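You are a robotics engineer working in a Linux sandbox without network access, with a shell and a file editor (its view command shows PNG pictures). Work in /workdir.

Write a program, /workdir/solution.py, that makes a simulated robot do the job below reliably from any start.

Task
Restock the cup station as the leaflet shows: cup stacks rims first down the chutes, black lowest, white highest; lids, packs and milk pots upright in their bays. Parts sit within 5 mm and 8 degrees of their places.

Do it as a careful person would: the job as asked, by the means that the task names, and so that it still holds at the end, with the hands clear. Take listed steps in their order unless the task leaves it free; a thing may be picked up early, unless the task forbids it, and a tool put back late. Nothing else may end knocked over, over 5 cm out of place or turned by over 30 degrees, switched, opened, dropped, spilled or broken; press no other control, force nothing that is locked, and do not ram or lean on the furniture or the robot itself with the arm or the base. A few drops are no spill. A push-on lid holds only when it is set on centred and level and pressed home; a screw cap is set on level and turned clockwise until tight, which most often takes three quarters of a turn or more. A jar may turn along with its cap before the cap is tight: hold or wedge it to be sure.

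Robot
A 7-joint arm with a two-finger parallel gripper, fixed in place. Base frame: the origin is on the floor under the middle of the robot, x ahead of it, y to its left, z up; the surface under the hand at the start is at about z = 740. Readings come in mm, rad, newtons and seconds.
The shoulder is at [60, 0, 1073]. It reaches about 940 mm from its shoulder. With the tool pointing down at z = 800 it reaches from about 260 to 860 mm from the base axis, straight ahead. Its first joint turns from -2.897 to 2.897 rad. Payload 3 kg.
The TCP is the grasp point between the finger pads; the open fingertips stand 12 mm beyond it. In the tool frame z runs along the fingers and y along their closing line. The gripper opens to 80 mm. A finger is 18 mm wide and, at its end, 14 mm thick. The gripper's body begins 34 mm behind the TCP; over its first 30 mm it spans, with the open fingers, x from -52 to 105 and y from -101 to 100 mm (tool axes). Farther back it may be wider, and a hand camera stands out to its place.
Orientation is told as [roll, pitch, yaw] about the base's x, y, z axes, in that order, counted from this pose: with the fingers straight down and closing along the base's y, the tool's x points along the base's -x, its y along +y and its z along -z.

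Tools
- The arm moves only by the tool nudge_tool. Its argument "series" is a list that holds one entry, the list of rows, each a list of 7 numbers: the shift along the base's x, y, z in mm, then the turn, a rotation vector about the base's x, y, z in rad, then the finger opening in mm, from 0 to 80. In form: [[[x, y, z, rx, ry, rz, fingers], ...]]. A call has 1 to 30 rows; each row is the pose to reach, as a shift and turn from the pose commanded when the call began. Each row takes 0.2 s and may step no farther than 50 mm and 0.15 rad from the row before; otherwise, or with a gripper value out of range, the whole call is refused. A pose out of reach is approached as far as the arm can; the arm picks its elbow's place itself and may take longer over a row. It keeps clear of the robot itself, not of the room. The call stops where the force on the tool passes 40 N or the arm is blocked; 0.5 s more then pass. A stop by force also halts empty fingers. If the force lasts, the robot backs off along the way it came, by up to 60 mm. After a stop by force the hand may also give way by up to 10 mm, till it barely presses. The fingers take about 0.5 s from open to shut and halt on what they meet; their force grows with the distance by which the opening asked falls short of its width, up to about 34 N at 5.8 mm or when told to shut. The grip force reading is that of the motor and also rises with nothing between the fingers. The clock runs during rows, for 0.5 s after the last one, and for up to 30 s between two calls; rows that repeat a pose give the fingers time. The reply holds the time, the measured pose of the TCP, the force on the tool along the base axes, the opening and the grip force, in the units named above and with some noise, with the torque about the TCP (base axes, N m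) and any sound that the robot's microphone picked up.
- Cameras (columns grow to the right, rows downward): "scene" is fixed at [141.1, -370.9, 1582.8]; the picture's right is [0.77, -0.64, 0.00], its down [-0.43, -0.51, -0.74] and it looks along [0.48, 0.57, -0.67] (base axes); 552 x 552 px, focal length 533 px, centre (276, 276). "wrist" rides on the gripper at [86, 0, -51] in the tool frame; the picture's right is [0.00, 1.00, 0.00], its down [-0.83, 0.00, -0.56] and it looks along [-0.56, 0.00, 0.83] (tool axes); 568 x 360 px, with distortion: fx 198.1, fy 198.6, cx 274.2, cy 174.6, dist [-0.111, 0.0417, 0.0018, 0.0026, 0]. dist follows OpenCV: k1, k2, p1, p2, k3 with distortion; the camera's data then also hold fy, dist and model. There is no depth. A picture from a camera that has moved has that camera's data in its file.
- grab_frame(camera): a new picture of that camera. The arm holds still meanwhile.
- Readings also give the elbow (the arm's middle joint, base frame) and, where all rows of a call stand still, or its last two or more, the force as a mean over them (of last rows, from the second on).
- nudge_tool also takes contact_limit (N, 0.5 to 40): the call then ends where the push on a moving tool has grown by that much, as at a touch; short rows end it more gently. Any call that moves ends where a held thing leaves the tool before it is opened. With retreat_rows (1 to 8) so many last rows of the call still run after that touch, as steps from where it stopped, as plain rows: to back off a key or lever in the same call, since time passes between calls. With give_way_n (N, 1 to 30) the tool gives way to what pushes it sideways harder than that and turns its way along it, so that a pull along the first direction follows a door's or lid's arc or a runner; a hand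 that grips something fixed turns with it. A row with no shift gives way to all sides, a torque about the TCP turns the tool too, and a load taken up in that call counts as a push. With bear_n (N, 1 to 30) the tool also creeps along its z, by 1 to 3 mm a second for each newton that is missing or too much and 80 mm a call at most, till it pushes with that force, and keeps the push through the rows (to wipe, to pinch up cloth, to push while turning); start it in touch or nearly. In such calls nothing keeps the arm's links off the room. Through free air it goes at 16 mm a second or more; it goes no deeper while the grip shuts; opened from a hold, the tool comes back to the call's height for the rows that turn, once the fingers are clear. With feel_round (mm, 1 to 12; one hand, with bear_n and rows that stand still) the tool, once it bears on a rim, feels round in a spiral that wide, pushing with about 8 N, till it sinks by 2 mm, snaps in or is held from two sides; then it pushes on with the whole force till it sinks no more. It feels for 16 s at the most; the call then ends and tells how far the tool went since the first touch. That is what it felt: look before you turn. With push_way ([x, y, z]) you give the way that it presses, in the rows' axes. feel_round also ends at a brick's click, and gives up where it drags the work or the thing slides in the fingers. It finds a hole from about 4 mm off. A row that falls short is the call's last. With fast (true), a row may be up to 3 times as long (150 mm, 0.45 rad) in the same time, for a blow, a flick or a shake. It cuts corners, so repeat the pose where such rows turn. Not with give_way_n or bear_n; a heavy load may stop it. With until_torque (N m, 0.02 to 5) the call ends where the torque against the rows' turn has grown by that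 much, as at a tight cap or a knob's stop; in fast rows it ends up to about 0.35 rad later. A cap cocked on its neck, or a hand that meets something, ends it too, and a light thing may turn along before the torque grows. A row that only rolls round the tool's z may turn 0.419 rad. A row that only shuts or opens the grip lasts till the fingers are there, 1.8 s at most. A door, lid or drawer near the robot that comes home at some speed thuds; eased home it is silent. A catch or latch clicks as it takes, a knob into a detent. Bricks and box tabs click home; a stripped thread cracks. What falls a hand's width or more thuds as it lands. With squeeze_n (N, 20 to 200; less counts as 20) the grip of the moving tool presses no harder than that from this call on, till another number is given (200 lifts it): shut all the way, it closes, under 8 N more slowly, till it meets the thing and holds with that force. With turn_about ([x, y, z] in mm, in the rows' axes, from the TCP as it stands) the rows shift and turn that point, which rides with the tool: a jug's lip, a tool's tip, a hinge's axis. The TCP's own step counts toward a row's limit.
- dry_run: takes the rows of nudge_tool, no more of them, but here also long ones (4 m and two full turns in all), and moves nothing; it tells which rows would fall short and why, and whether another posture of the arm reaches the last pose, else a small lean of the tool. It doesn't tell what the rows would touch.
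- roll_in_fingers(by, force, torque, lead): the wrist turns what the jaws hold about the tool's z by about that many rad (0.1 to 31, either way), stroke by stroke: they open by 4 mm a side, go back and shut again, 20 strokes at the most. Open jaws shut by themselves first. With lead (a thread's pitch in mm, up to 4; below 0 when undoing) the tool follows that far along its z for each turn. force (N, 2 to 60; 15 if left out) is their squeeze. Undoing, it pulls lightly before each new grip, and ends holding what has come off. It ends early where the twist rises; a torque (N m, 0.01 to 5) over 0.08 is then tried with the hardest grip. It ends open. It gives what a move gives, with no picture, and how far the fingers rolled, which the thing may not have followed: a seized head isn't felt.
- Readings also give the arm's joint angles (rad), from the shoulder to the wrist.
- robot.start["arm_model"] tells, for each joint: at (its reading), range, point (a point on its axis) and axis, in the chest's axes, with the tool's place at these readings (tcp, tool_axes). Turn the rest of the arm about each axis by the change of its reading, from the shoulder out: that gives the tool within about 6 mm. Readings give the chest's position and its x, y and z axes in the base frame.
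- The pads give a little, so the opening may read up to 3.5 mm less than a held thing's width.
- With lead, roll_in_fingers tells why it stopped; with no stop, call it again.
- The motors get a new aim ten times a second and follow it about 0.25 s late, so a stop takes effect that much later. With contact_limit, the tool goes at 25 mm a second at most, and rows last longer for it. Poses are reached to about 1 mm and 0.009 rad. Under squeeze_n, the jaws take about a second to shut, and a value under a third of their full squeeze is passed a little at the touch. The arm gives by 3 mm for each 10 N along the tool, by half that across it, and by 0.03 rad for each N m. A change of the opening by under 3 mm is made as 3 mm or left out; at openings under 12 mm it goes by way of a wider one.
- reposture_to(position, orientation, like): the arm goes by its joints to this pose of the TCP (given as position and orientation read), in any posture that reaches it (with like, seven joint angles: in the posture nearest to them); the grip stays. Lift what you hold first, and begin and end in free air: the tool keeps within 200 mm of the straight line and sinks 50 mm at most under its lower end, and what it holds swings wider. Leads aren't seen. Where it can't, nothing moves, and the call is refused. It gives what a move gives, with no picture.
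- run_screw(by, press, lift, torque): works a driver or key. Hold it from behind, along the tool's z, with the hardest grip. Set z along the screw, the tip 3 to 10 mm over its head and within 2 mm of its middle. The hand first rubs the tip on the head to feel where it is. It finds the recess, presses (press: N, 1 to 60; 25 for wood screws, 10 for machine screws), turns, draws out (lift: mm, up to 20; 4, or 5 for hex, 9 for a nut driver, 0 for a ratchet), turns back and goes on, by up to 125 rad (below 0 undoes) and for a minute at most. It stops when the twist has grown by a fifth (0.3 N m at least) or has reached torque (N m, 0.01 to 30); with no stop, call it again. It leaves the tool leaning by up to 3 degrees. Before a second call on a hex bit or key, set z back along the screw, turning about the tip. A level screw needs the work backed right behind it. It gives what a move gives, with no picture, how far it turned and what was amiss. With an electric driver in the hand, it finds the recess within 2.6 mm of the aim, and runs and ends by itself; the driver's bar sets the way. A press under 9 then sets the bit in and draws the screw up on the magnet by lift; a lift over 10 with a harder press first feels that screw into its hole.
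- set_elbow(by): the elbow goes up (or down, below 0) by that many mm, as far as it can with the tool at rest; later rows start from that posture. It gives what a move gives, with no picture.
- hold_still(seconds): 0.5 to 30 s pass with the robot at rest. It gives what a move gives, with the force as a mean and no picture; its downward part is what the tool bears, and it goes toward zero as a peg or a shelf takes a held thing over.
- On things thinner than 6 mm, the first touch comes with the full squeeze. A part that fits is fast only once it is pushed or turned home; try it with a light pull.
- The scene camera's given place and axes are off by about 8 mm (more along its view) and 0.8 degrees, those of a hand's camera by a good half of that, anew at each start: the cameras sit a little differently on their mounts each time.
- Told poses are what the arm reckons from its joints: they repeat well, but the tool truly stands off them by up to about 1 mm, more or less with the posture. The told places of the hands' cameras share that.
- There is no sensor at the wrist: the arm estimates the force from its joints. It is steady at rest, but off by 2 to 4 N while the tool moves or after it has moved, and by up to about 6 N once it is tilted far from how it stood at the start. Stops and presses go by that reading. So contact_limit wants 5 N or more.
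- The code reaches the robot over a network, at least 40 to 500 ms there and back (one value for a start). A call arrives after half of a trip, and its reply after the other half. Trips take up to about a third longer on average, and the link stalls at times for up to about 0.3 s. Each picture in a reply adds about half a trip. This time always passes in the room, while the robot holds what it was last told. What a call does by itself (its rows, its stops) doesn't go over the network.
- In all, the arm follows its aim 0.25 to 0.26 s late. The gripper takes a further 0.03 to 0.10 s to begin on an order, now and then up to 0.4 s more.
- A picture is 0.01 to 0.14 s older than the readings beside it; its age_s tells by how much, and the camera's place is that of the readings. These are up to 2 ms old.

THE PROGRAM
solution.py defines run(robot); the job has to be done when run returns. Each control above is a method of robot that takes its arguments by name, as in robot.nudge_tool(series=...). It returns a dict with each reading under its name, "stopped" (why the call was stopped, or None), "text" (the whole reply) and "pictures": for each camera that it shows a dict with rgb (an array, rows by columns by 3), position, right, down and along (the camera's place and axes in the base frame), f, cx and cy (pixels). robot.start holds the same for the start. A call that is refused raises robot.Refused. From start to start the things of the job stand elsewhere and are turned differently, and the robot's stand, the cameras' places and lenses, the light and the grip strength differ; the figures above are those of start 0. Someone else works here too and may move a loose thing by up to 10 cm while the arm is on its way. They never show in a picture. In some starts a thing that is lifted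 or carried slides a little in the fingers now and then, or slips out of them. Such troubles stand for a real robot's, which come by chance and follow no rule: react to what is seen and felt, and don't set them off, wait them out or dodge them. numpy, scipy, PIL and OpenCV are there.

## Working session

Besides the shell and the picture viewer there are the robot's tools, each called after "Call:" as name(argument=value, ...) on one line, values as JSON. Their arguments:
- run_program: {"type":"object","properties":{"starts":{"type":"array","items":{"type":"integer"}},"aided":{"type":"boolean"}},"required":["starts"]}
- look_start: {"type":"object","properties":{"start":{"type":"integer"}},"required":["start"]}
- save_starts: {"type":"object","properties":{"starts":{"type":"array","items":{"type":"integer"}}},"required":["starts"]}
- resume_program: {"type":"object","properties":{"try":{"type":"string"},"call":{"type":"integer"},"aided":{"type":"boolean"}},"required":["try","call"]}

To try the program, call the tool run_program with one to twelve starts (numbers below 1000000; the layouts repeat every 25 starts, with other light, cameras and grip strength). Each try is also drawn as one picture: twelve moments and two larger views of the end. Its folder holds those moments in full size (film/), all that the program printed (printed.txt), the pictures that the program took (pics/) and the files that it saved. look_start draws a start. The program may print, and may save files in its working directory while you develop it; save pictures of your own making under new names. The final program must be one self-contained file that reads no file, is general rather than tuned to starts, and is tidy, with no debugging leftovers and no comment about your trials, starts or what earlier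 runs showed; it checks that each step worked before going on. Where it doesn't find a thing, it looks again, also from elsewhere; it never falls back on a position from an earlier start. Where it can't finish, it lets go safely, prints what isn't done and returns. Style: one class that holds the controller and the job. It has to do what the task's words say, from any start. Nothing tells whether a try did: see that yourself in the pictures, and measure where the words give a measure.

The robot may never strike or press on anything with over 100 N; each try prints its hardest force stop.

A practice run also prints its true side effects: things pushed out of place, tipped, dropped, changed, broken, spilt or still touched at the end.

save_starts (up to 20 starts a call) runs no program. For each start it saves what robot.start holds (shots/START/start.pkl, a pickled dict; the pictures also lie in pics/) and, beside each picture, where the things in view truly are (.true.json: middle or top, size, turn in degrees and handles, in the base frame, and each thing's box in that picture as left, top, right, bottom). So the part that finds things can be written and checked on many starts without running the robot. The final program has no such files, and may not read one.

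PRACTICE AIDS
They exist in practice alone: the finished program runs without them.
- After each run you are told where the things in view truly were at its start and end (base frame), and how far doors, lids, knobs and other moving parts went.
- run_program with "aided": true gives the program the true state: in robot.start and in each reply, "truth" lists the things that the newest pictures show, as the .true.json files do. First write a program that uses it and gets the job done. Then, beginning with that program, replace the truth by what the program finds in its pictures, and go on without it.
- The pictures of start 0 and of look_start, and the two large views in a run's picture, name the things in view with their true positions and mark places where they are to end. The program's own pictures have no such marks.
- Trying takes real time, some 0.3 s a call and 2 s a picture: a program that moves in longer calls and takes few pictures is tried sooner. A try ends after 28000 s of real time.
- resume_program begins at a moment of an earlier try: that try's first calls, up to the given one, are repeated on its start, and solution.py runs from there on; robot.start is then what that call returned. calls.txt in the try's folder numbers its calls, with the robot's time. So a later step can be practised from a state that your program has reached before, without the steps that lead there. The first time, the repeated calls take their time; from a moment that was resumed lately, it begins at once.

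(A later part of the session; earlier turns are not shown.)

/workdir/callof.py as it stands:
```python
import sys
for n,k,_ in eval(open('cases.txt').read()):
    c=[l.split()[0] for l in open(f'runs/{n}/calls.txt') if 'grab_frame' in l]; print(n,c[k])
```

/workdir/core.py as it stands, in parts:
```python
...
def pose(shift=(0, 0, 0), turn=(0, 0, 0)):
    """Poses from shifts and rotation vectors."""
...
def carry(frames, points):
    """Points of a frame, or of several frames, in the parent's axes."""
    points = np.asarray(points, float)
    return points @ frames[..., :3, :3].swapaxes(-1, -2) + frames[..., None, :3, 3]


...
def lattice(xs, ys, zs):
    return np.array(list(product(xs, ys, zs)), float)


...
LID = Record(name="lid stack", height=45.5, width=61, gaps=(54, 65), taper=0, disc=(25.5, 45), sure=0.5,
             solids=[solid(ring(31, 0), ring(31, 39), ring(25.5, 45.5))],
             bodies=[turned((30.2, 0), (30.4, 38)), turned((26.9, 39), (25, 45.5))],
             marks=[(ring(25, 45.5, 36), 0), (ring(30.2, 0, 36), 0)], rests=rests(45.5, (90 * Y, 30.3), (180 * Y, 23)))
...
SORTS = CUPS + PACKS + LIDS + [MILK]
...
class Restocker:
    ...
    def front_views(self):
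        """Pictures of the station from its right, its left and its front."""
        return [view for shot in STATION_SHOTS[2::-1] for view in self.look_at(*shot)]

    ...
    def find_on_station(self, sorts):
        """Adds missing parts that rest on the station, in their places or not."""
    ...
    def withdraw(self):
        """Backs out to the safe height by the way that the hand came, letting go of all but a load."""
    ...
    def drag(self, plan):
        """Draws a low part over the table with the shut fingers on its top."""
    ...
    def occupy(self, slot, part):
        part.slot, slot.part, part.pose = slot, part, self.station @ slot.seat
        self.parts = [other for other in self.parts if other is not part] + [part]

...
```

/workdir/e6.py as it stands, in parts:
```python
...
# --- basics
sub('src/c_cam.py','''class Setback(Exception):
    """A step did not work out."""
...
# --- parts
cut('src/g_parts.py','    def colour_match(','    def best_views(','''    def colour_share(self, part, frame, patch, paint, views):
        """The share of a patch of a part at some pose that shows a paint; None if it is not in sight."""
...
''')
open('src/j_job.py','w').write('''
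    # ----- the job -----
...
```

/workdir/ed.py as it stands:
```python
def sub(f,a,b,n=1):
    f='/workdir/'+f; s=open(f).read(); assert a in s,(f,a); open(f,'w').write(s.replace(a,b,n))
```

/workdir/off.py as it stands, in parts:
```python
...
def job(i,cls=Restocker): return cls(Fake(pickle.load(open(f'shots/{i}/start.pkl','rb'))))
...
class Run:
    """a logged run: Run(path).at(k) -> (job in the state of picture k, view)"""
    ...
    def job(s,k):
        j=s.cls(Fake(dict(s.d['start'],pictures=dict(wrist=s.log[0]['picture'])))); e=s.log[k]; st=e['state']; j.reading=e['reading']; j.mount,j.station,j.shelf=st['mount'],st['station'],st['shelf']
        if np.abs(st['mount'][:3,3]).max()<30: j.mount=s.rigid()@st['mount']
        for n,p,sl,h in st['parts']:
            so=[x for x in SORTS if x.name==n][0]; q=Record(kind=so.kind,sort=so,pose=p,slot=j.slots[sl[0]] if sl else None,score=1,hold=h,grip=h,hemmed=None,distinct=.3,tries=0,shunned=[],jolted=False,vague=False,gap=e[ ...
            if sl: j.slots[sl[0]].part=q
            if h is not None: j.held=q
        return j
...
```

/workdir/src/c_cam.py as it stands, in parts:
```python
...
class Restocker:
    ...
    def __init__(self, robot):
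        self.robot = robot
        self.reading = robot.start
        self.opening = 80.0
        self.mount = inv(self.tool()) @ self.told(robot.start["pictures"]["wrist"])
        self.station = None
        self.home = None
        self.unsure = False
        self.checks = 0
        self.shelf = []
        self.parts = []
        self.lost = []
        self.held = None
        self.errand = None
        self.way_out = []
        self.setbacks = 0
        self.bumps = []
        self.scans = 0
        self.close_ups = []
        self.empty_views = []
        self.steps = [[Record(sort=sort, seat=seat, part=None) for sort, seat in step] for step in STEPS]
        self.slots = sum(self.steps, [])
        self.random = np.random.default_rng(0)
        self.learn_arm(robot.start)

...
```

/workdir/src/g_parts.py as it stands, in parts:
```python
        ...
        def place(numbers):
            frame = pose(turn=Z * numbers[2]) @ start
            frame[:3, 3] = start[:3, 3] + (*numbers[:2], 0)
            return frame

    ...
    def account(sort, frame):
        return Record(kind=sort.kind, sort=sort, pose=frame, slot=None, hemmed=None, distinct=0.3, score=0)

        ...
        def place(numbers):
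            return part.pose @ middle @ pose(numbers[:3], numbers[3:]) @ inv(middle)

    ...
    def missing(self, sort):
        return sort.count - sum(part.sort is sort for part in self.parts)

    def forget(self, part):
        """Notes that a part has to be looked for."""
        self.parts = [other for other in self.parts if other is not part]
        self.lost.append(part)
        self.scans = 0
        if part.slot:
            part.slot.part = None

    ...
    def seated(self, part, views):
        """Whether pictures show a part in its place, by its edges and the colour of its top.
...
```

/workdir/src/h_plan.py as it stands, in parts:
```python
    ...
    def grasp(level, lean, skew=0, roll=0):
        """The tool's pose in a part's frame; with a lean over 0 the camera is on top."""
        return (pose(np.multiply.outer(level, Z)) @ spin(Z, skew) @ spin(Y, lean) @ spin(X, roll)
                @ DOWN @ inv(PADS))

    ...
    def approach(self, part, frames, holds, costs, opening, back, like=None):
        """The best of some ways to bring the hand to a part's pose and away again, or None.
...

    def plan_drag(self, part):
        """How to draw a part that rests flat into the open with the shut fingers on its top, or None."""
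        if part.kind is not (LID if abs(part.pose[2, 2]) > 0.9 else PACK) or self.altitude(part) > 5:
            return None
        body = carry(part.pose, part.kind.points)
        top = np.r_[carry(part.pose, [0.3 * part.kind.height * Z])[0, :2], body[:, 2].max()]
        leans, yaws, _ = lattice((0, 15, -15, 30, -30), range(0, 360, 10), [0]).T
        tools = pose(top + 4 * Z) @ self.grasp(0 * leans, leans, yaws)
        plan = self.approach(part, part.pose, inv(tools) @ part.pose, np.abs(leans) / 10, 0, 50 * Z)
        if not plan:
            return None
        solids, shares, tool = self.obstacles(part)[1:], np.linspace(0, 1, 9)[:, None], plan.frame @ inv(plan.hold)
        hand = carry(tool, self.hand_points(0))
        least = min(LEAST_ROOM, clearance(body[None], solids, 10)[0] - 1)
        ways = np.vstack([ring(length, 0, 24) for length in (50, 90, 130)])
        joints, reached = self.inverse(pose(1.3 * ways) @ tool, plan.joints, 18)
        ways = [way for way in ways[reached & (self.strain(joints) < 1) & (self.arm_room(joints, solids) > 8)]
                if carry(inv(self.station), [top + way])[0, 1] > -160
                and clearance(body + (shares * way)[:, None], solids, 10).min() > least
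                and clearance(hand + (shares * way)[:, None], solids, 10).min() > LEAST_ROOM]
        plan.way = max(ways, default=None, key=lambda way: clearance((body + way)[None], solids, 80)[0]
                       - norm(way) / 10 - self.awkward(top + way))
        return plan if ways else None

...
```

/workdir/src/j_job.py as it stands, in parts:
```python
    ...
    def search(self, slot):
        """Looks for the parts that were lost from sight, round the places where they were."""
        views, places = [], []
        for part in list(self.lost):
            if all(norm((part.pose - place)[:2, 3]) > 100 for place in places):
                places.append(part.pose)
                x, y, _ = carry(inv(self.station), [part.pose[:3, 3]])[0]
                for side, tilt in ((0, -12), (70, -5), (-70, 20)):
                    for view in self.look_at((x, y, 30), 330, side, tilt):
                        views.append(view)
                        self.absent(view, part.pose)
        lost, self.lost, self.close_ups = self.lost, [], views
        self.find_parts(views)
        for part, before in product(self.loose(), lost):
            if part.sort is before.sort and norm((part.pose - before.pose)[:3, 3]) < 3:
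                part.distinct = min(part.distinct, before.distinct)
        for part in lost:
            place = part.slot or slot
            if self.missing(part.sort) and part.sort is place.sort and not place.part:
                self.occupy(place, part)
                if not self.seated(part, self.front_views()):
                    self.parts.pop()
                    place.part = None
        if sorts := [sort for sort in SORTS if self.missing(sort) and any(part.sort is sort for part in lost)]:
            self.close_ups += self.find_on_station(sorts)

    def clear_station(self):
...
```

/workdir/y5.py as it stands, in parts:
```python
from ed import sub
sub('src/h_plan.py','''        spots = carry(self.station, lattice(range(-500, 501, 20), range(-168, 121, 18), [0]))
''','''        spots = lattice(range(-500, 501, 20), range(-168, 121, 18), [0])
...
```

```bash
cd /workdir && cat > e.py <<'E'
from ed import sub
sub('src/h_plan.py','''    def plan_drag(self, part):
''','''    def plan_touch(self, part, point):
        """How to bring the shut fingers down on a point of a part's top, or None."""
        leans, yaws, rolls = lattice((0, 15, -15, 30, -30), range(0, 360, 10), (0, 12, -12)).T
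        tools = pose(point + 4 * Z) @ self.grasp(0 * leans, leans, yaws, rolls)
        costs = np.abs(leans) / 10 + np.abs(rolls) / 4
        return self.approach(part, part.pose, inv(tools) @ part.pose, costs, 0, 50 * Z)

    def plan_drag(self, part):
''')
sub('src/h_plan.py','''        leans, yaws, _ = lattice((0, 15, -15, 30, -30), range(0, 360, 10), [0]).T
        tools = pose(top + 4 * Z) @ self.grasp(0 * leans, leans, yaws)
        plan = self.approach(part, part.pose, inv(tools) @ part.pose, np.abs(leans) / 10, 0, 50 * Z)
''','''        plan = self.plan_touch(part, top)
''')
sub('src/g_parts.py','''        self.lost.append(part)
''','''        self.lost = [other for other in self.lost if other is not part] + [part]
''')
sub('src/c_cam.py','''Record(sort=sort, seat=seat, part=None)''','''Record(sort=sort, seat=seat, part=None, eased=0)''')
sub('src/j_job.py','''                self.occupy(place, part)
                if not self.seated(part, self.front_views()):
                    self.parts.pop()
                    place.part = None
        if sorts := [sort for sort in SORTS if self.missing(sort) and any(part.sort is sort for part in lost)]:
            self.close_ups += self.find_on_station(sorts)
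''','''                self.reclaim(part, place)
        sorts = [sort for sort in SORTS if self.missing(sort) and any(part.sort is sort for part in lost)]
        if sorts and not self.lost:
            self.close_ups += self.find_on_station(sorts)

    def reclaim(self, part, slot):
        """Takes a lost part to be in a place if pictures show it there.

        A lid stack that was lost over its bay may rest on the sill of the bay's notch,
        where the fingers cannot get round it. It is drawn back, and looked for again.
        """
        over = norm((part.pose - self.station @ slot.seat)[:2, 3]) < 40
        self.occupy(slot, part)
        if not self.seated(part, self.front_views()):
            self.parts.pop()
            slot.part, point = None, carry(part.pose, [(0, -12, LID.height + 3)])[0]
            if part.kind is LID and over and slot.eased < 3 and (plan := self.plan_touch(part, point)):
                slot.eased, plan.way = slot.eased + 1, 5 * self.station[:3, 1]
                self.forget(part)
                self.drag(plan)
                self.withdraw()
''')
E
python e.py && ./build.sh && cat > b3.py <<'E'
from off import *
import os
for name in sorted(os.listdir('runs')):
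    if not name.startswith(('029','030','031')): continue
    r=Run(name); j=r.job(len(r.log)-1); j.home=j.station; out=[]
    for sl in j.slots[12:15]:
        p=sl.part or j.account(sl.sort,j.station@sl.seat); pl=j.plan_touch(p,carry(p.pose,[(0,-12,48.5)])[0])
        out.append(pl and (round(pl.room,1),round(np.degrees(np.arccos(-(pl.frame@inv(pl.hold))[2,2])))))
    print(name[-3:],[x and tuple(map(float,x)) for x in out],end=' | ')
E
python b3.py; echo "[('031_start241',151,1)]" > cases.txt; python callof.py
```

```text
212 [(8.4, 32.0), (9.4, 32.0), (11.3, 15.0)] | 213 [(8.5, 32.0), (10.4, 32.0), (11.3, 15.0)] | 214 [(9.8, 32.0), (10.0, 32.0), (10.5, 15.0)] | 215 [(7.8, 32.0), (11.1, 32.0), (11.2, 15.0)] | 216 [(8.4, 32.0), (10.2, 32.0), (11.3, 15.0)] | 217 [(8.4, 32.0), (10.0, 32.0), (11.3, 15.0)] | 218 [(8.8, 32.0), (4.7, 32.0), (8.3, 15.0)] | 219 [(7.3, 32.0), (11.3, 32.0), (11.3, 15.0)] | 220 [(10.6, 32.0), (7.6, 32.0), (10.8, 15.0)] | 221 [(7.9, 32.0), (10.6, 32.0), (10.4, 15.0)] | 222 [(8.1, 32.0), (9.9, 32.0), (8.3, 15.0)] | 223 [(10.3, 32.0), (4.8, 32.0), (10.9, 15.0)] | 224 [(11.3, 32.0), (7.5, 32.0), (11.3, 15.0)] | 225 [(10.1, 32.0), (9.6, 32.0), (10.6, 15.0)] | 226 [(8.0, 32.0), (11.7, 32.0), (10.5, 15.0)] | 227 [(10.2, 32.0), (5.3, 32.0), (10.8, 15.0)] | 228 [(12.0, 32.0), (7.1, 32.0), (10.8, 15.0)] | 229 [(10.1, 32.0), (9.7, 32.0), (10.7, 15.0)] | 230 [(10.5, 32.0), (6.1, 32.0), (10.8, 15.0)] | 231 [(8.4, 32.0), (9.4, 32.0), (11.3, 15.0)] | 232 [(10.2, 32.0), (9.5, 32.0), (10.5, 15.0)] | 233 [(8.4, 32.0), (9.2, 32.0), (11.2, 15.0)] | 234 [(9.1, 32.0), (4.8, 32.0), (8.3, 15.0)] | 235 [(10.8, 32.0), (8.4, 32.0), (11.0, 15.0)] | 236 [(8.5, 32.0), (10.2, 32.0), (11.3, 15.0)] | 237 [(8.4, 32.0), (9.4, 32.0), (11.3, 15.0)] | 238 [(8.5, 32.0), (10.4, 32.0),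 (11.3, 15.0)] | 239 [(9.8, 32.0), (9.9, 32.0), (10.4, 15.0)] | 240 [(7.7, 32.0), (11.2, 32.0), (11.2, 15.0)] | 241 [(7.6, 32.0), (7.6, 32.0), (7.6, 15.0)] | 031_start241 641
```

```bash
cd /workdir && cat cases.txt && cat build.sh && cat dev5.py && cat devbase.py && wc -l src/*.py
```

```text
[('031_start241',151,1)]
#!/bin/bash
# usage: build.sh [dev files...]
cd /workdir; cat src/[a-y]_*.py > core.py
if [ $# -gt 0 ]; then cat core.py "$@" > solution.py; fi
import glob
from PIL import Image
CASES=eval(open('/workdir/cases.txt').read())
class Proxy:
    def __init__(s,robot,start): s.r=robot; s.start=start
    def __getattr__(s,n): return getattr(s.r,n)
class Resumer(Logged):
    """goes on from a logged state and fills the next few places"""
    CAP=1500
    def __init__(s,robot):
        now=robot.start; logs=[(pickle.load(open(f'/workdir/runs/{n}/log.pkl','rb')),n,k,count) for n,k,count in CASES]
        d,n,k,s.count=min(logs,key=lambda c:norm(np.array(c[0]['log'][c[2]]['picture']['position'])-now['pictures']['wrist']['position'])); del logs
        log=d['log']; super().__init__(Proxy(robot,dict(d['start'],pictures=dict(wrist=log[0]['picture'])))); st=log[k]['state']; print(n,k)
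        s.mount,s.station,s.home,s.shelf=st['mount'],st['station'],st['home'],st['shelf']
        files=sorted(glob.glob(f'/workdir/runs/{n}/pics/*_wrist.png'),key=lambda f:int(f.split('/')[-1].split('_')[0]))[-len(log):]
        for i in range(7):
            if 'scan' not in log[i]['tag']:
                s.reading=log[i]['reading']; s.empty_views.append(s.view(dict(log[i]['picture'],rgb=np.array(Image.open(files[i]).convert('RGB')))))
        s.reading=log[k]['reading']; s.opening=s.reading['grip_width']; by={x.name:x for x in SORTS}
        for name,p,sl,h in st['parts']:
            q=s.account(by[name],p); s.parts.append(q)
            if sl: q.slot=s.slots[sl[0]]; q.slot.part=q
        s.lost=[s.account(by[name],p) for name,p in st['lost']]
    def restock(s):
        for slot in [q for q in s.slots if not q.part][:s.count]:
            s.fill(slot)
            if not slot.part: print('UNFILLED'); break
        s.free_hand()
    def report(s,t): s.note('SETBACK',t)
Job=Resumer


import pickle, time, sys, traceback
np.set_printoptions(precision=1,suppress=True,linewidth=200)
def err(A,B):
    D=inv(A)@B; return np.r_[D[:3,3],Rotation.from_matrix(D[:3,:3]).as_rotvec()/DEG]
class Logged(Restocker):
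    def __init__(s,robot):
        s.log=[]; s.notes=[]; s.t0=time.time(); super().__init__(robot)
    def note(s,*a):
        s.notes.append(f'[{len(s.log)}] '+' '.join(str(round(float(x),2) if isinstance(x,(float,np.floating)) else x) for x in a))
    CAP=3600
    def advance(s,slot):
        if time.time()-s.t0>s.CAP: raise RuntimeError('time cap')
        super().advance(slot)
    def at(s,p): return carry(inv(s.station),[p[:3,3]])[0].round()
    def state(s):
        return dict(mount=s.mount,station=s.station,home=s.home,shelf=s.shelf,lost=[(p.sort.name,p.pose) for p in s.lost],parts=[(p.sort.name,p.pose,[k for k,q in enumerate(s.slots) if q is p.slot],p.hold if p is s.held else None) for p in s.parts])
    def look(s):
        if s.held: s.held.pose=s.tool()@s.held.hold
        r=s.robot.grab_frame(camera="wrist"); p=r['pictures']['wrist']; v=s.view(p); v.truth=r.get('truth'); v.n=len(s.log)
        f=sys._getframe(1); names=[]
        while f and len(names)<4: names.append(f.f_code.co_name); f=f.f_back
        s.log.append(dict(tag=' '.join(names),picture={k:x for k,x in p.items() if k!='rgb'},reading={k:x for k,x in s.reading.items() if k not in('pictures','truth')},truth=r.get('truth'),state=s.state()))
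        return v
    def sight_load(s,view,*a,**k):
        q=super().sight_load(view,*a,**k); p=s.held
        s.note('  load',q,err(PADS,p.hold@inv(p.nominal)@PADS),s.reading['grip_width']); return q
    def fit_station(s,views):
        f,q=super().fit_station(views); s.note('  stat',q,err(s.station,f)[[0,1,2,5]]); return f,q
    def calibrate(s,views):
        q=super().calibrate(views); s.note('CALIBRATE',q); return q
    def presence(s,part,view):
        q=super().presence(part,view)
        if q<0.4: s.note('  faint',part.sort.name,s.at(part.pose),q)
        return q
    def heed(s,r):
        if r['stopped']: s.note('  STOP',r['stopped'][:70],r['wrist_force'],s.at(pose(r['position'])))
        super().heed(r)
    def swing(s,q,stride=1.0):
        if stride<1: s.note('  REFUSED',s.joints(),q)
        super().swing(q,stride)
        if np.abs(s.joints()-q).max()>0.35: s.note('  posture off',s.joints(),q)
    def grip(s,o):
        w=super().grip(o)
        if o==0: s.note('  width',w)
        return w
    def take(s,plan):
        part=plan.part; part.nominal=plan.hold; g=inv(plan.hold)@PADS@inv(DOWN); a=Rotation.from_matrix(g[:3,:3]).as_euler('ZYX',degrees=True)
        s.note('TAKE' if s.errand else 'RESCUE',part.sort.name,s.at(part.pose),'room',plan.room,'level',g[2,3],'skew/lean/roll',a,'q',plan.joints)
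        return super().take(plan)
    def put(s,slot,plan):
        s.note('PUT',[k for k,q in enumerate(s.slots) if q is slot],'room',plan.room,'q',plan.joints); return super().put(slot,plan)
    def set_down(s):
        p=s.held; s.note('SET DOWN'); super().set_down(); s.note('  at',s.at(p.pose))
    def drag(s,plan):
        s.note('DRAG',plan.part.sort.name,s.at(plan.part.pose),'room',plan.room,'way',plan.way@s.station[:3,:3]); super().drag(plan); s.note('  dragged',s.reading['wrist_force'],s.reading['text'][:0])
    def seated(s,part,views):
        q=super().seated(part,views)
        if not q: s.note('  unseen',len(views),part.sort.name,s.at(part.pose),s.seek(views,s.outline(part),part.pose,part.pose@NEARBY)[0],s.colour_share(part,part.pose,*max(part.sort.patches,key=lambda p:p[0][0,2]),views))
        return q
    def slide_station(s,goal):
        s.note('SLIDE',err(s.home,goal)); super().slide_station(goal); s.note('  slid',s.reading['wrist_force'])
    def find_parts(s,views):
        old=list(s.parts); super().find_parts(views); s.found(old)
    def find_on_station(s,sorts):
        old=list(s.parts); s.note('HUNT',[x.name for x in sorts]); v=super().find_on_station(sorts); s.found(old); return v
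    def found(s,old):
        s.note('FOUND',len(s.parts),[(p.sort.name,s.at(p.pose).tolist(),round(float(p.score),2),round(float(p.pose[2,2]),1)) for p in s.parts if not any(p is o for o in old)] if old else min([p.score for p in s.parts]+[9]))
    def report(s,t):
        s.note('SETBACK',t); print(f'[{len(s.log)}]',str(t)[:70],end='; ')
    def save(s):
        pickle.dump(dict(start={k:x for k,x in s.robot.start.items() if k!='pictures'},log=s.log,end=s.state()),open('log.pkl','wb'))
        open('notes.txt','w').write('\n'.join(s.notes)+'\n')
Job=Logged
def run(robot):
    j=Job(robot)
    try: j.restock()
    except Exception as e: j.note('ERR',traceback.format_exc()); print('ERR',repr(e))
    j.save(); print('filled',sum(bool(x.part) for x in j.slots),round(time.time()-j.t0),j.reading['clock'])
   177 src/a_head.py
   174 src/b_model.py
   196 src/c_cam.py
   138 src/d_arm.py
   173 src/e_path.py
   164 src/f_station.py
   260 src/g_parts.py
    77 src/g_rests.py
   289 src/h_plan.py
   215 src/i_hand.py
   213 src/j_job.py
     4 src/z_run.py
  2080 total
```

```bash
cd /workdir && cat src/j_job.py
```

```text
    # ----- the job -----

    def scan_table(self, turn=0):
        """Pictures of the whole table, from the robot's side or turned from that by some degrees."""
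        views = []
        for spot in TABLE_SPOTS:
            x, y, _ = (carry(self.station, [spot])[0] - self.shoulder) @ self.station[:3, :3]
            views += self.look_at(spot, 350, np.arctan2(y, x) / DEG - 90 + turn, 10)
        return views

    def survey(self):
        """Finds the station, the shelf and the parts."""
        pictures, mount = self.robot.start["pictures"], self.mount
        views = [self.view(pictures["wrist"])]
        for least in (0.45, 0.4, 0.35):
            self.guess_station(views + [self.view(pictures["scene"], on_hand=False)])
            self.shelf = moved(self.station, [SHELF_ZONE])
            close = [view for shot in STATION_SHOTS for view in self.look_at(*shot)]
            wide = self.scan_table()
            if len(close) > 2:
                self.station = self.seek_station(close[0], 40, 7.5)[1]
                if self.calibrate(close + wide[2:6]) > least:
                    self.home, self.empty_views = self.station, close
                    self.find_shelf(close[5:6] + wide[:1] + wide[4:5] + wide[-2:])
                    return self.find_parts(close + wide)
            self.mount, views = mount, close[:1] + wide[1:7]
            pictures = self.robot.grab_frame(camera="scene")["pictures"]
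        raise Setback("the station is not found")

    def search(self, slot):
        """Looks for the parts that were lost from sight, round the places where they were."""
        views, places = [], []
        for part in list(self.lost):
            if all(norm((part.pose - place)[:2, 3]) > 100 for place in places):
                places.append(part.pose)
                x, y, _ = carry(inv(self.station), [part.pose[:3, 3]])[0]
                for side, tilt in ((0, -12), (70, -5), (-70, 20)):
                    for view in self.look_at((x, y, 30), 330, side, tilt):
                        views.append(view)
                        self.absent(view, part.pose)
        lost, self.lost, self.close_ups = self.lost, [], views
        self.find_parts(views)
        for part, before in product(self.loose(), lost):
            if part.sort is before.sort and norm((part.pose - before.pose)[:3, 3]) < 3:
                part.distinct = min(part.distinct, before.distinct)
        for part in lost:
            place = part.slot or slot
            if self.missing(part.sort) and part.sort is place.sort and not place.part:
                self.reclaim(part, place)
        sorts = [sort for sort in SORTS if self.missing(sort) and any(part.sort is sort for part in lost)]
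        if sorts and not self.lost:
            self.close_ups += self.find_on_station(sorts)

    def reclaim(self, part, slot):
        """Takes a lost part to be in a place if pictures show it there.

        A lid stack that was lost over its bay may rest on the sill of the bay's notch,
        where the fingers cannot get round it. It is drawn back, and looked for again.
        """
        over = norm((part.pose - self.station @ slot.seat)[:2, 3]) < 40
        self.occupy(slot, part)
        if not self.seated(part, self.front_views()):
            self.parts.pop()
            slot.part, point = None, carry(part.pose, [(0, -12, LID.height + 3)])[0]
            if part.kind is LID and over and slot.eased < 3 and (plan := self.plan_touch(part, point)):
                slot.eased, plan.way = slot.eased + 1, 5 * self.station[:3, 1]
                self.forget(part)
                self.drag(plan)
                self.withdraw()

    def clear_station(self):
        """Takes up a part that lies about on the station; tells whether it did."""
        fallen = [part for part in self.loose() if self.altitude(part) > 5]
        for roll, leans in product((0, 12, 22, 35), (STANDING_LEANS, LAYING_LEANS, MOVING_LEANS)):
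            if plan := self.plan_clearing(fallen, 0, leans=leans, roll=roll, gap=9):
                self.take(plan)
                return True
        return False

    def make_room(self, slot):
        """Frees a part that stands too close behind the station; tells whether it did anything.

        While the bays for the packs are empty, the station may be slid aside and back for that.
        """
        hemmed, movable = self.hemmed_in(), slot is self.steps[2][0]
        plan = self.plan_clearing(hemmed)
        if plan and plan.room < 4 and slot.sort.kind is CUP:
            plan = None
        if hemmed and movable and not plan:
            goal, blockers = self.plan_slide(hemmed[0])
            if goal is not None and not blockers and apart(goal, self.station) > 15:
                self.slide_station(goal)
                return True
            plan = self.plan_clearing(blockers)
            hemmed[0].hemmed = bool(plan)
            if not plan:
                return True
        if plan:
            self.take(plan)
        elif movable and apart(self.home, self.station) > 15:
            self.slide_station(self.home)
        else:
            return False
        return True

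    def fetch(self, slot):
        """Takes up a part for a place, or moves one that has to be moved first."""
        if not self.loose(slot.sort):
            self.setbacks = PATIENCE
            raise Setback(f"a {slot.sort.name} is not to be found")
        self.errand = self.plan_transfer(slot, self.loose(slot.sort))
        if self.errand:
            return self.take(self.errand.pick)
        parts = self.hindrances(slot)
        fallen = [part for part in parts if part.pose[2, 2] < 0.9]
        for roll in (0, 12, 22):
            if plan := (self.plan_clearing(parts, roll=roll)
                        or self.plan_clearing(fallen, leans=LAYING_LEANS, roll=roll)):
                return self.take(plan)
            if plan := next(filter(None, map(self.plan_drag, parts)), None):
                return self.drag(plan)
        self.setbacks += PATIENCE // 3
        for part in parts:
            self.forget(part)
        raise Setback(f"there is no way to bring a {slot.sort.name} to its place")

    def deliver(self, slot):
        """Puts the held part in a place if it belongs there and can be got in; else sets it down.

        All but a cup stack have to be held as planned, and must not have slid.
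        """
        part, plan = self.held, None
        firm = part.kind is CUP or self.errand and apart(part.grip, part.caught) < 12
        if part.sort is slot.sort and part.tries < len(HANDLING[part.kind.name].probes) and firm and not part.vague:
            if self.errand and self.setbacks < 2 and apart(self.errand.release.hold, part.hold) < 6:
                plan = self.errand.release
            else:
                plan = self.plan_release(part, slot, part.hold)
        if plan:
            self.put(slot, plan)
        else:
            self.set_down()

    def advance(self, slot):
        """Does the next thing toward filling a place."""
        self.withdraw()
        if self.unsure:
            self.locate_station()
        elif self.lost:
            self.search(slot)
        elif self.held:
            self.deliver(slot)
        elif self.wanted() and self.scans < len(SCAN_TURNS):
            self.scans += 1
            self.find_parts(self.close_ups + self.scan_table(SCAN_TURNS[self.scans - 1]))
        else:
            self.errand = None
            if not self.clear_station() and not self.make_room(slot):
                self.fetch(slot)

    def fill(self, slot):
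        """Fills a place, unless setbacks pile up."""
        self.setbacks, self.checks, self.bumps = 0, 0, []
        for _ in range(4 * PATIENCE):
            if slot.part or self.setbacks > PATIENCE:
                break
            try:
                self.advance(slot)
            except Setback as setback:
                self.setbacks += 1
                self.report(setback)

    def free_hand(self):
        """Sets down what is still held, and takes the open hand clear of everything."""
        for _ in range(3):
            try:
                self.withdraw()
                if self.held:
                    self.set_down()
                    self.withdraw()
                return self.grip(80)
            except Setback as setback:
                self.report(setback)

    def inspect(self):
        """The places in which pictures from the front do not show their parts."""
        self.free_hand()
        views = self.front_views()
        return [slot for slot in self.slots if not (slot.part and self.seated(slot.part, views))]

    @staticmethod
    def report(text):
        print(text)

    def restock(self):
        """Does the job, goes once more over what an inspection finds amiss, and tells what is left."""
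        amiss = self.slots
        try:
            self.survey()
            for _ in range(2):
                for slot in amiss:
                    self.fill(slot)
                amiss = self.inspect()
                for slot in amiss:
                    if slot.part:
                        self.forget(slot.part)
                if not amiss:
                    return self.report("the station is restocked")
        except (Setback, self.robot.Refused) as setback:
            self.report(setback)
            self.free_hand()
        self.report("not done: " + ", ".join(slot.sort.name for slot in amiss))
```

```bash
cd /workdir && ./build.sh devbase.py dev5.py && python -c "import ast;ast.parse(open('solution.py').read())" && sed -n '635,646p' runs/031_start241/calls.txt | cut -c1-200
```

```text
635 950.1 s grab_frame
636 952.8 s reposture_to
637 953.0 s grab_frame
638 956.8 s reposture_to
639 957.0 s grab_frame
640 959.0 s reposture_to
641 959.1 s grab_frame
642 961.9 s reposture_to
643 962.0 s grab_frame
644 966.1 s reposture_to
645 966.3 s grab_frame
646 974.6 s reposture_to
```

Call:
resume_program(try="031_start241", call=641)

```text
start 241: the program ran to its end; ended at 1410 s after 233 calls; force stops 0; side effects: none; picture: runs/032_start241/film.png
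truly, at the start (base frame, mm): cup station middle [461.0, 407.0, 837.0], turned -44.0 degrees; black espresso cup stack middle [266.0, 583.0, 808.0], turned -36.0 degrees; brown espresso cup stack middle [102.0, 698.0, 808.0], turned 28.0 degrees; white espresso cup stack middle [128.0, 438.0, 808.0], turned -38.0 degrees; black espresso cup stack middle [317.0, 687.0, 808.0], turned -113.0 degrees; brown espresso cup stack middle [170.0, 544.0, 808.0], turned -51.0 degrees; white espresso cup stack middle [209.0, 655.0, 808.0], turned -33.0 degrees; black espresso lid stack middle [728.0, 63.0, 763.0], turned -43.0 degrees; white espresso lid stack middle [578.0, 106.0, 763.0], turned -52.0 degrees; black espresso lid stack middle [480.0, 73.0, 763.0], turned -44.0 degrees; stirrer pack middle [585.0, -64.0, 789.0], turned 33.0 degrees; stirrer pack middle [654.0, 137.0, 789.0], turned 62.0 degrees; sugar pack middle [718.0, -26.0, 789.0], turned 43.0 degrees; sugar pack middle [904.0, 209.0, 789.0], turned 96.0 degrees; coffee pack middle [448.0, 214.0, 789.0], turned -132.0 degrees; coffee pack middle [803.0, 252.0, 789.0], turned 35.0 degrees
truly, at the end (base frame, mm): cup station middle [461.0, 407.0, 837.0], turned -44.0 degrees; black espresso cup stack middle [547.0, 243.0, 820.0], turned 159.0 degrees; brown espresso cup stack middle [579.0, 278.0, 868.0], turned -32.0 degrees; white espresso cup stack middle [363.0, 553.0, 915.0], turned -150.0 degrees; black espresso cup stack middle [296.0, 487.0, 821.0], turned 138.0 degrees; brown espresso cup stack middle [330.0, 520.0, 868.0], turned -75.0 degrees; white espresso cup stack middle [612.0, 313.0, 915.0], turned -106.0 degrees; black espresso lid stack middle [396.0, 441.0, 771.0], turned 45.0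 degrees; white espresso lid stack middle [578.0, 106.0, 763.0], turned -52.0 degrees; black espresso lid stack middle [492.0, 341.0, 777.0], turned -145.0 degrees; stirrer pack middle [425.0, 495.0, 841.0], turned 136.0 degrees; stirrer pack middle [450.0, 470.0, 841.0], turned 136.0 degrees; sugar pack middle [476.0, 446.0, 841.0], turned 136.0 degrees; sugar pack middle [498.0, 421.0, 841.0], turned -44.0 degrees; coffee pack middle [524.0, 398.0, 841.0], turned 136.0 degrees; coffee pack middle [549.0, 373.0, 841.0], turned -44.0 degrees
031_start241 151
UNFILLED
filled 13 281 1410.1
```

```bash
cd /workdir && cat runs/032_start241/notes.txt | cut -c1-220 | head -80; grep -n "" runs/031_start241/notes.txt | sed -n '/\[13[0-9]\]/,/\[16[0-9]\]/p' | cut -c1-200 | head -50
```

```text
[3] FOUND 18 []
[6]   unseen 1 black lid stack [ 70. -23.   8.] 0.4 1.0
[6]   unseen 1 black lid stack [ 70. -23.   8.] 0.33 1.0
[6]   unseen 1 black lid stack [ 70. -23.   8.] 0.36 1.0
[6]   unseen 3 black lid stack [ 70. -23.   8.] 0.35 1.0
[6] DRAG black lid stack [ 70. -23.   8.] room 7.56 way [0. 5. 0.]
[6]   width 0.0
[8]   STOP stopped in row 11: the force on the tool changed by as much as was ask [-0.9, -2.4, 0.7] [ 67. -37.  79.]
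[8] SETBACK the fingers did not come down on the black lid stack
[11] FOUND 18 []
[14]   unseen 1 black lid stack [ 70. -23.   8.] 0.37 1.0
[14]   unseen 1 black lid stack [ 70. -23.   8.] 0.26 1.0
[14]   unseen 1 black lid stack [ 70. -23.   8.] 0.34 1.0
[14]   unseen 3 black lid stack [ 70. -23.   8.] 0.3 1.0
[14] DRAG black lid stack [ 70. -23.   8.] room 7.56 way [0. 5. 0.]
[14]   width 0.0
[16]   STOP stopped in row 11: the force on the tool changed by as much as was ask [-0.8, -1.1, 0.8] [ 65. -37.  79.]
[16] SETBACK the fingers did not come down on the black lid stack
[19] FOUND 18 []
[22]   unseen 1 black lid stack [ 70. -23.   8.] 0.37 1.0
[22]   unseen 1 black lid stack [ 70. -23.   8.] 0.25 1.0
[22]   unseen 1 black lid stack [ 70. -23.   8.] 0.39 1.0
[22]   unseen 3 black lid stack [ 70. -23.   8.] 0.3 1.0
[22] DRAG black lid stack [ 70. -23.   8.] room 7.56 way [0. 5. 0.]
[22]   width 0.0
[24]   STOP stopped in row 11: the force on the tool changed by as much as was ask [-0.3, -1.3, -0.2] [ 68. -37.  79.]
[24] SETBACK the fingers did not come down on the black lid stack
[27] FOUND 18 []
[30]   unseen 1 black lid stack [ 70. -23.   8.] 0.39 1.0
[30]   unseen 1 black lid stack [ 70. -23.   8.] 0.26 1.0
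[30]   unseen 1 black lid stack [ 70. -23.   8.] 0.35 1.0
[30]   unseen 3 black lid stack [ 70. -23.   8.] 0.3 1.0
[30] HUNT ['black lid stack']
[37] FOUND 18 []
[45] FOUND 18 []
[53] FOUND 19 [('black lid stack', [-277.0, -280.0, 30.0], 0.31, 0.0)]
[53] TAKE black lid stack [-277. -280.   30.] room 12.0 level 35.0 skew/lean/roll [  0. -30.   0.] q [ 2.   0.1 -0.   2.8 -1.8  1.  -0.2]
[54]   faint black lid stack [-277. -280.   30.] 0.32
[55]   faint black lid stack [-277. -279.   30.] 0.32
[55]   width 0.0
[55] SETBACK the black lid stack is not in the fingers
[58] FOUND 18 []
[61]   unseen 1 black lid stack [ 70. -23.   8.] 0.37 1.0
[61]   unseen 1 black lid stack [ 70. -23.   8.] 0.27 1.0
[61]   unseen 1 black lid stack [ 70. -23.   8.] 0.37 1.0
[61]   unseen 3 black lid stack [ 70. -23.   8.] 0.31 1.0
[61] HUNT ['black lid stack']
[68] FOUND 18 []
[76] FOUND 18 []
[84] FOUND 18 []
[84] SETBACK a black lid stack is not to be found
130:[130]   unseen 1 sugar pack [17. 36. 52.] 0.42 0.92
131:[131] TAKE black lid stack [431. -61.   0.] room 12.0 level 35.0 skew/lean/roll [  0. -20.   0.] q [ 0.1  0.6 -0.   2.  -0.4  0.3  0.8]
132:[133]   width 60.1
133:[135]   load 0.72 [-0.1  0.7  0.3 -0.  -0.1  0. ] 60.1
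134:[135] PUT [12] room 6.84 q [ 0.1  0.4  0.7  2.5 -0.5 -0.1 -0.1]
135:[136]   load 0.42 [-0.1  0.6  0.2 -0.  -0.2  0. ] 60.1
136:[136]   stat 0.8 [-0.6 -0.3 -0.  -0. ]
137:[137]   load 0.39 [-0.1  0.8  0.3 -0.  -0.2  0. ] 60.1
138:[137]   stat 0.82 [-0.8 -0.   0.7 -0.1]
139:[138]   unseen 1 black lid stack [-70. -23.   8.] 0.32 0.05
140:[139] TAKE black lid stack [ 246. -226.    0.] room 12.0 level 35.0 skew/lean/roll [  0. -20.   0.] q [ 0.1  0.1  0.   2.5  0.5  0.7 -2.5]
141:[140]   faint white lid stack [ 291. -135.    0.] 0.37
142:[141]   width 59.3
143:[143]   load 0.63 [-1.3  0.6  0.4 -0.  -0.1  0. ] 59.3
144:[143] PUT [13] room 6.84 q [ 1.5  0.4 -0.7  2.5  0.5 -0.1 -0. ]
145:[143]   REFUSED [ 1.   0.2 -0.2  2.6  1.5  0.1 -1.6] [ 1.5  0.4 -0.7  2.5  0.5 -0.1 -0. ]
146:[144]   load 0.46 [-4.7  0.9  6.2  0.   1.3  0. ] 58.9
147:[144]   stat 0.86 [-0.2  0.4 -0.  -0. ]
148:[145]   load 0.4 [-4.7  0.9  6.2  0.   1.3  0. ] 58.9
149:[145]   stat 0.9 [-0.2  0.6  0.1 -0.1]
150:[146]   unseen 1 black lid stack [ 70. -23.   8.] 0.23 0.05
151:[147]   unseen 1 black lid stack [ 70. -23.   8.] 0.37 1.0
152:[148]   unseen 1 black lid stack [ 70. -23.   8.] 0.26 1.0
153:[149]   unseen 1 black lid stack [ 70. -23.   8.] 0.38 1.0
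154:[150]   unseen 1 black lid stack [ 70. -23.   8.] 0.43 1.0
155:[151]   unseen 1 black lid stack [ 70. -23.   8.] 0.3 1.0
156:[151] SETBACK the black lid stack is not seen in its place
157:[154] FOUND 18 []
158:[157]   unseen 1 black lid stack [ 70. -23.   8.] 0.39 1.0
159:[157]   unseen 1 black lid stack [ 70. -23.   8.] 0.25 1.0
160:[157]   unseen 1 black lid stack [ 70. -23.   8.] 0.35 1.0
161:[157]   unseen 3 black lid stack [ 70. -23.   8.] 0.31 1.0
162:[157] HUNT ['black lid stack']
163:[164] FOUND 18 []
```

```bash
cd /workdir && cat src/i_hand.py
```

```text
    # ----- handling the parts -----

    def sight_grip(self, view):
        """Measures where on the pads the part was caught."""
        part, model = self.held, self.outline(self.held)
        start = view.tool @ part.hold
        offsets = np.outer(np.arange(-3, 3.1, 0.5), np.cross(view.tool[:3, 1], start[:3, 2]))
        found = self.seek([view], model, start, pose(offsets) @ start)[1]
        shift, quality = self.fit([view], model, lambda shift: pose(shift) @ found, (1, 1, 0.02), (3, 2, 1.5))
        part.pose = pose(shift) @ found if quality > 0.3 else start
        part.hold = part.grip = part.caught = inv(view.tool) @ part.pose
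        return quality

    def sight_load(self, view):
        """Measures how far the held part has moved between the pads.

        A slide across them and a swing round them look much alike. The part is
        taken to have swung if it was jolted, and else to have slid.
        """
        part, model, pads = self.held, self.outline(self.held), view.tool @ PADS
        kept = view.tool @ part.grip
        if len(model(view, kept)) < 20:
            return 0
        across, axis = unit(np.cross(pads[:3, 1], kept[:3, 2])), kept[:3, 2]

        def fitted(start, slack, reaches):
            def place(numbers):
                swing = pads @ pose(Y * numbers[0], Y * numbers[1]) @ inv(pads)
                return swing @ pose(numbers[2] * axis + numbers[3] * across) @ start

            numbers, quality = self.fit([view], model, place, slack, reaches)
            return quality, place(numbers)

        quality, part.pose = fitted(kept, (0.3, 0.012, 0.25, 0.05), (2, 1.5))
        slides = np.arange(-6, 0.3 * part.kind.height, 1.5)
        if part.kind.taper:
            slides = (part.gap - self.reading["grip_width"]) / part.kind.taper + np.arange(-7.5, 5, 1.5)
        sunk = pose([side * across - slide * axis for slide, side in product(slides, np.arange(-9, 9.1, 0.75))
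                     if abs(side) < (0.1 if part.jolted else 0.8 + abs(slide))]) @ kept
        least, slack = quality + 0.12, (0.3, 0.02, 1, 0.1) if part.jolted else (0.3, 0.012, 1, 0.7)
        for swings in np.arange(-24, 25).reshape(7, 7) if part.jolted else [[0]]:
            trials = ((pads @ spin(Y, swings) @ inv(pads))[:, None] @ sunk).reshape(-1, 4, 4)
            score, frame = fitted(self.seek([view], model, kept, trials)[1], slack, (3, 2, 1.5))
            if (score := score - abs(np.mean(swings)) / 125) > max(least, quality):
                quality, part.pose = score, frame
                part.grip, part.gap = inv(view.tool) @ frame, self.reading["grip_width"]
        part.hold, part.jolted = inv(view.tool) @ part.pose, False
        return quality

    def press(self, goal, force=7):
        """Moves the tool to a pose unless it meets something; returns how far short it stays."""
        self.glide(goal, touch=force)
        return norm(difference(self.tool(), goal)[0])

    def withdraw(self):
        """Backs out to the safe height by the way that the hand came, letting go of all but a load."""
        if self.opening == 0 and not self.held:
            self.grip(min(80, self.reading["grip_width"] + PICK_GAP))
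        while self.way_out:
            self.glide(self.way_out[0])
            del self.way_out[0]
            if self.reading["stopped"]:
                raise Setback("the hand was stopped on its way up")

    def set_out(self, plan, joints):
        """Travels to where a plan begins; a plan that the arm cannot get to is avoided from then on."""
        try:
            self.travel(joints)
        except NoWay:
            self.bumps += 3 * [plan.frame @ inv(plan.hold)]
            raise

    def reach(self, plan):
        """Brings the hand close over a loose part; returns the tool's pose for touching it."""
        part, views = plan.part, []
        grasp = inv(part.pose) @ plan.frame @ inv(plan.hold)
        self.grip(plan.opening)
        self.set_out(plan, plan.joints)
        for _ in range(2):
            views.append(self.look())
            self.review(views[-1])
            self.refine(part, views)
            self.way_out = [plan.high]
            self.settle(pose(plan.back) @ part.pose @ grasp)
        self.way_out = [self.tool(), plan.high]
        return part.pose @ grasp

    def take(self, plan):
        """Picks a part off the table; the pads turn it square to them."""
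        part = plan.part
        if self.press(tool := self.reach(plan)) > 3:
            self.bumps += 3 * [tool]
            self.forget(part)
            raise Setback(f"the fingers met something on the way to the {part.sort.name}")
        part.gap = self.grip(0)
        if not part.kind.gaps[0] < part.gap < part.kind.gaps[1]:
            self.forget(part)
            raise Setback(f"the {part.sort.name} is not in the fingers")
        sides = X + Y if part.kind.disc else X if part.gap < 32 else Y
        normal = plan.hold[:3, :3] @ unit(plan.hold[1, :3] * sides)
        squared = pose(turn=unit(np.cross(normal, Y)) * np.arccos(min(normal[1], 1)))
        part.hold, fallen = PADS @ squared @ inv(PADS) @ plan.hold, part.pose[2, 2] < 0.9
        part.tries, part.shunned, part.jolted, part.vague, self.held = 0, [], fallen, False, part
        self.sight_grip(self.look())
        self.way_out[-1] = plan.high if fallen else plan.low
        self.withdraw()
        part.vague = self.sight_load(self.look()) < 0.25 and fallen

    def drag(self, plan):
        """Draws a low part over the table with the shut fingers on its top."""
        goal = self.reach(plan)
        self.forget(plan.part)
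        if not 1 < self.press(pose(-8 * Z) @ goal) < 18:
            raise Setback(f"the fingers did not come down on the {plan.part.sort.name}")
        self.send(np.outer(np.r_[0, 0, 0, np.linspace(0, 1, 20)], (*plan.way, 0, 0, 0)),
                  bear_n=6, push_way=[0, 0, -1])
        self.way_out = [pose(plan.back) @ self.tool(), pose(plan.way) @ self.way_out[0], *self.way_out]

    def lower(self, plan, target, slack):
        """Brings the held part down as planned and lets go; target(view) tells the pose it is to get.

        A part of which it is not known how it hangs in the fingers is let go where it touches.
        """
        part, back = self.held, pose(plan.back)

        def aim():
            view = self.look()
            if not part.vague:
                self.sight_load(view)
            if apart(part.hold, plan.hold) > 9:
                raise Setback(f"the {part.sort.name} has slid in the fingers")
            return target(view) @ inv(part.hold)

        def descend(goal, slack):
            arrived = self.press(goal, min(7 + part.tries, 12)) <= slack
            if not arrived and not part.vague:
                part.tries += 1
                self.bumps.append(tool)
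                part.shunned += moved(plan.frame, part.kind.solids)
                raise Setback(f"the {part.sort.name} met something on its way down")
            return arrived

        self.set_out(plan, plan.joints if part.vague else plan.low_joints)
        tool = aim()
        self.way_out = [plan.high if part.vague else plan.low]
        if descend(back @ tool, 6):
            tool = aim()
            self.settle(back @ tool)
            self.way_out.insert(0, back @ tool)
            descend(tool, slack)
        part.pose, self.held, self.way_out[-1] = self.tool() @ part.hold, None, plan.high
        self.grip(plan.opening)

    def occupy(self, slot, part):
        part.slot, slot.part, part.pose = slot, part, self.station @ slot.seat
        self.parts = [other for other in self.parts if other is not part] + [part]

    def confirm(self, part):
        """Whether a part is seen in its place, from where the hand is or else from the front."""
        return self.seated(part, [self.look()]) or any(
            self.seated(part, self.look_at(*shot)) for shot in STATION_SHOTS[:5])

    def put(self, slot, plan):
        """Puts the held part in its place; each new try aims a little differently."""
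        part = self.held
        inward, back = HANDLING[part.kind.name].probes[part.tries]
        probe = pose((-inward if slot.seat[0, 3] > 0 else inward, back, 0))
        goal = slot.seat @ probe @ inv(self.station @ slot.seat) @ plan.frame
        self.lower(plan, lambda view: self.sight_station(view) @ goal, 6)
        self.occupy(slot, part)
        self.withdraw()
        if not self.confirm(part):
            self.forget(part)
            raise Setback(f"the {part.sort.name} is not seen in its place")

    def set_down(self):
        """Sets the held part on a free patch of the table, feeling for the table."""
        part, plan = self.held, self.plan_set_down(self.held)
        if not plan:
            raise Setback(f"there is no room to set the {part.sort.name} down")

        def target(view):
            self.review(view)
            return pose(-1.5 * Z) @ plan.frame

        try:
            self.lower(plan, target, 6 + SAG * part.kind.height)
        except Setback:
            part.vague |= bool(self.reading["stopped"])
            raise
        self.forget(part)

    def slide_station(self, goal):
        """Slides the station to a pose, holding it by the wall between two of its empty bays."""
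        high = pose(150 * Z) @ DIVIDER
        joints, reached = self.postures((self.station @ high)[None])
        if not reached[0]:
            raise Setback("the station is out of reach")
        self.grip(16)
        self.travel(joints[0])
        self.way_out = [self.tool()]
        self.glide(self.station @ pose(40 * Z) @ DIVIDER)
        start = self.sight_station(self.look())
        self.settle(start @ pose(25 * Z) @ DIVIDER)
        if self.press(start @ DIVIDER) > 3 or self.grip(0) > 6:
            raise Setback("the fingers did not get hold of the station")
        for _ in range(3):
            short = self.press(goal @ DIVIDER, 38)
            if not 1.5 < short < 15:
                break
        self.shift_station(self.tool() @ inv(DIVIDER))
        self.way_out, self.unsure = [self.station @ high], True
        if short > 15:
            raise Setback("the station does not slide all the way")
```

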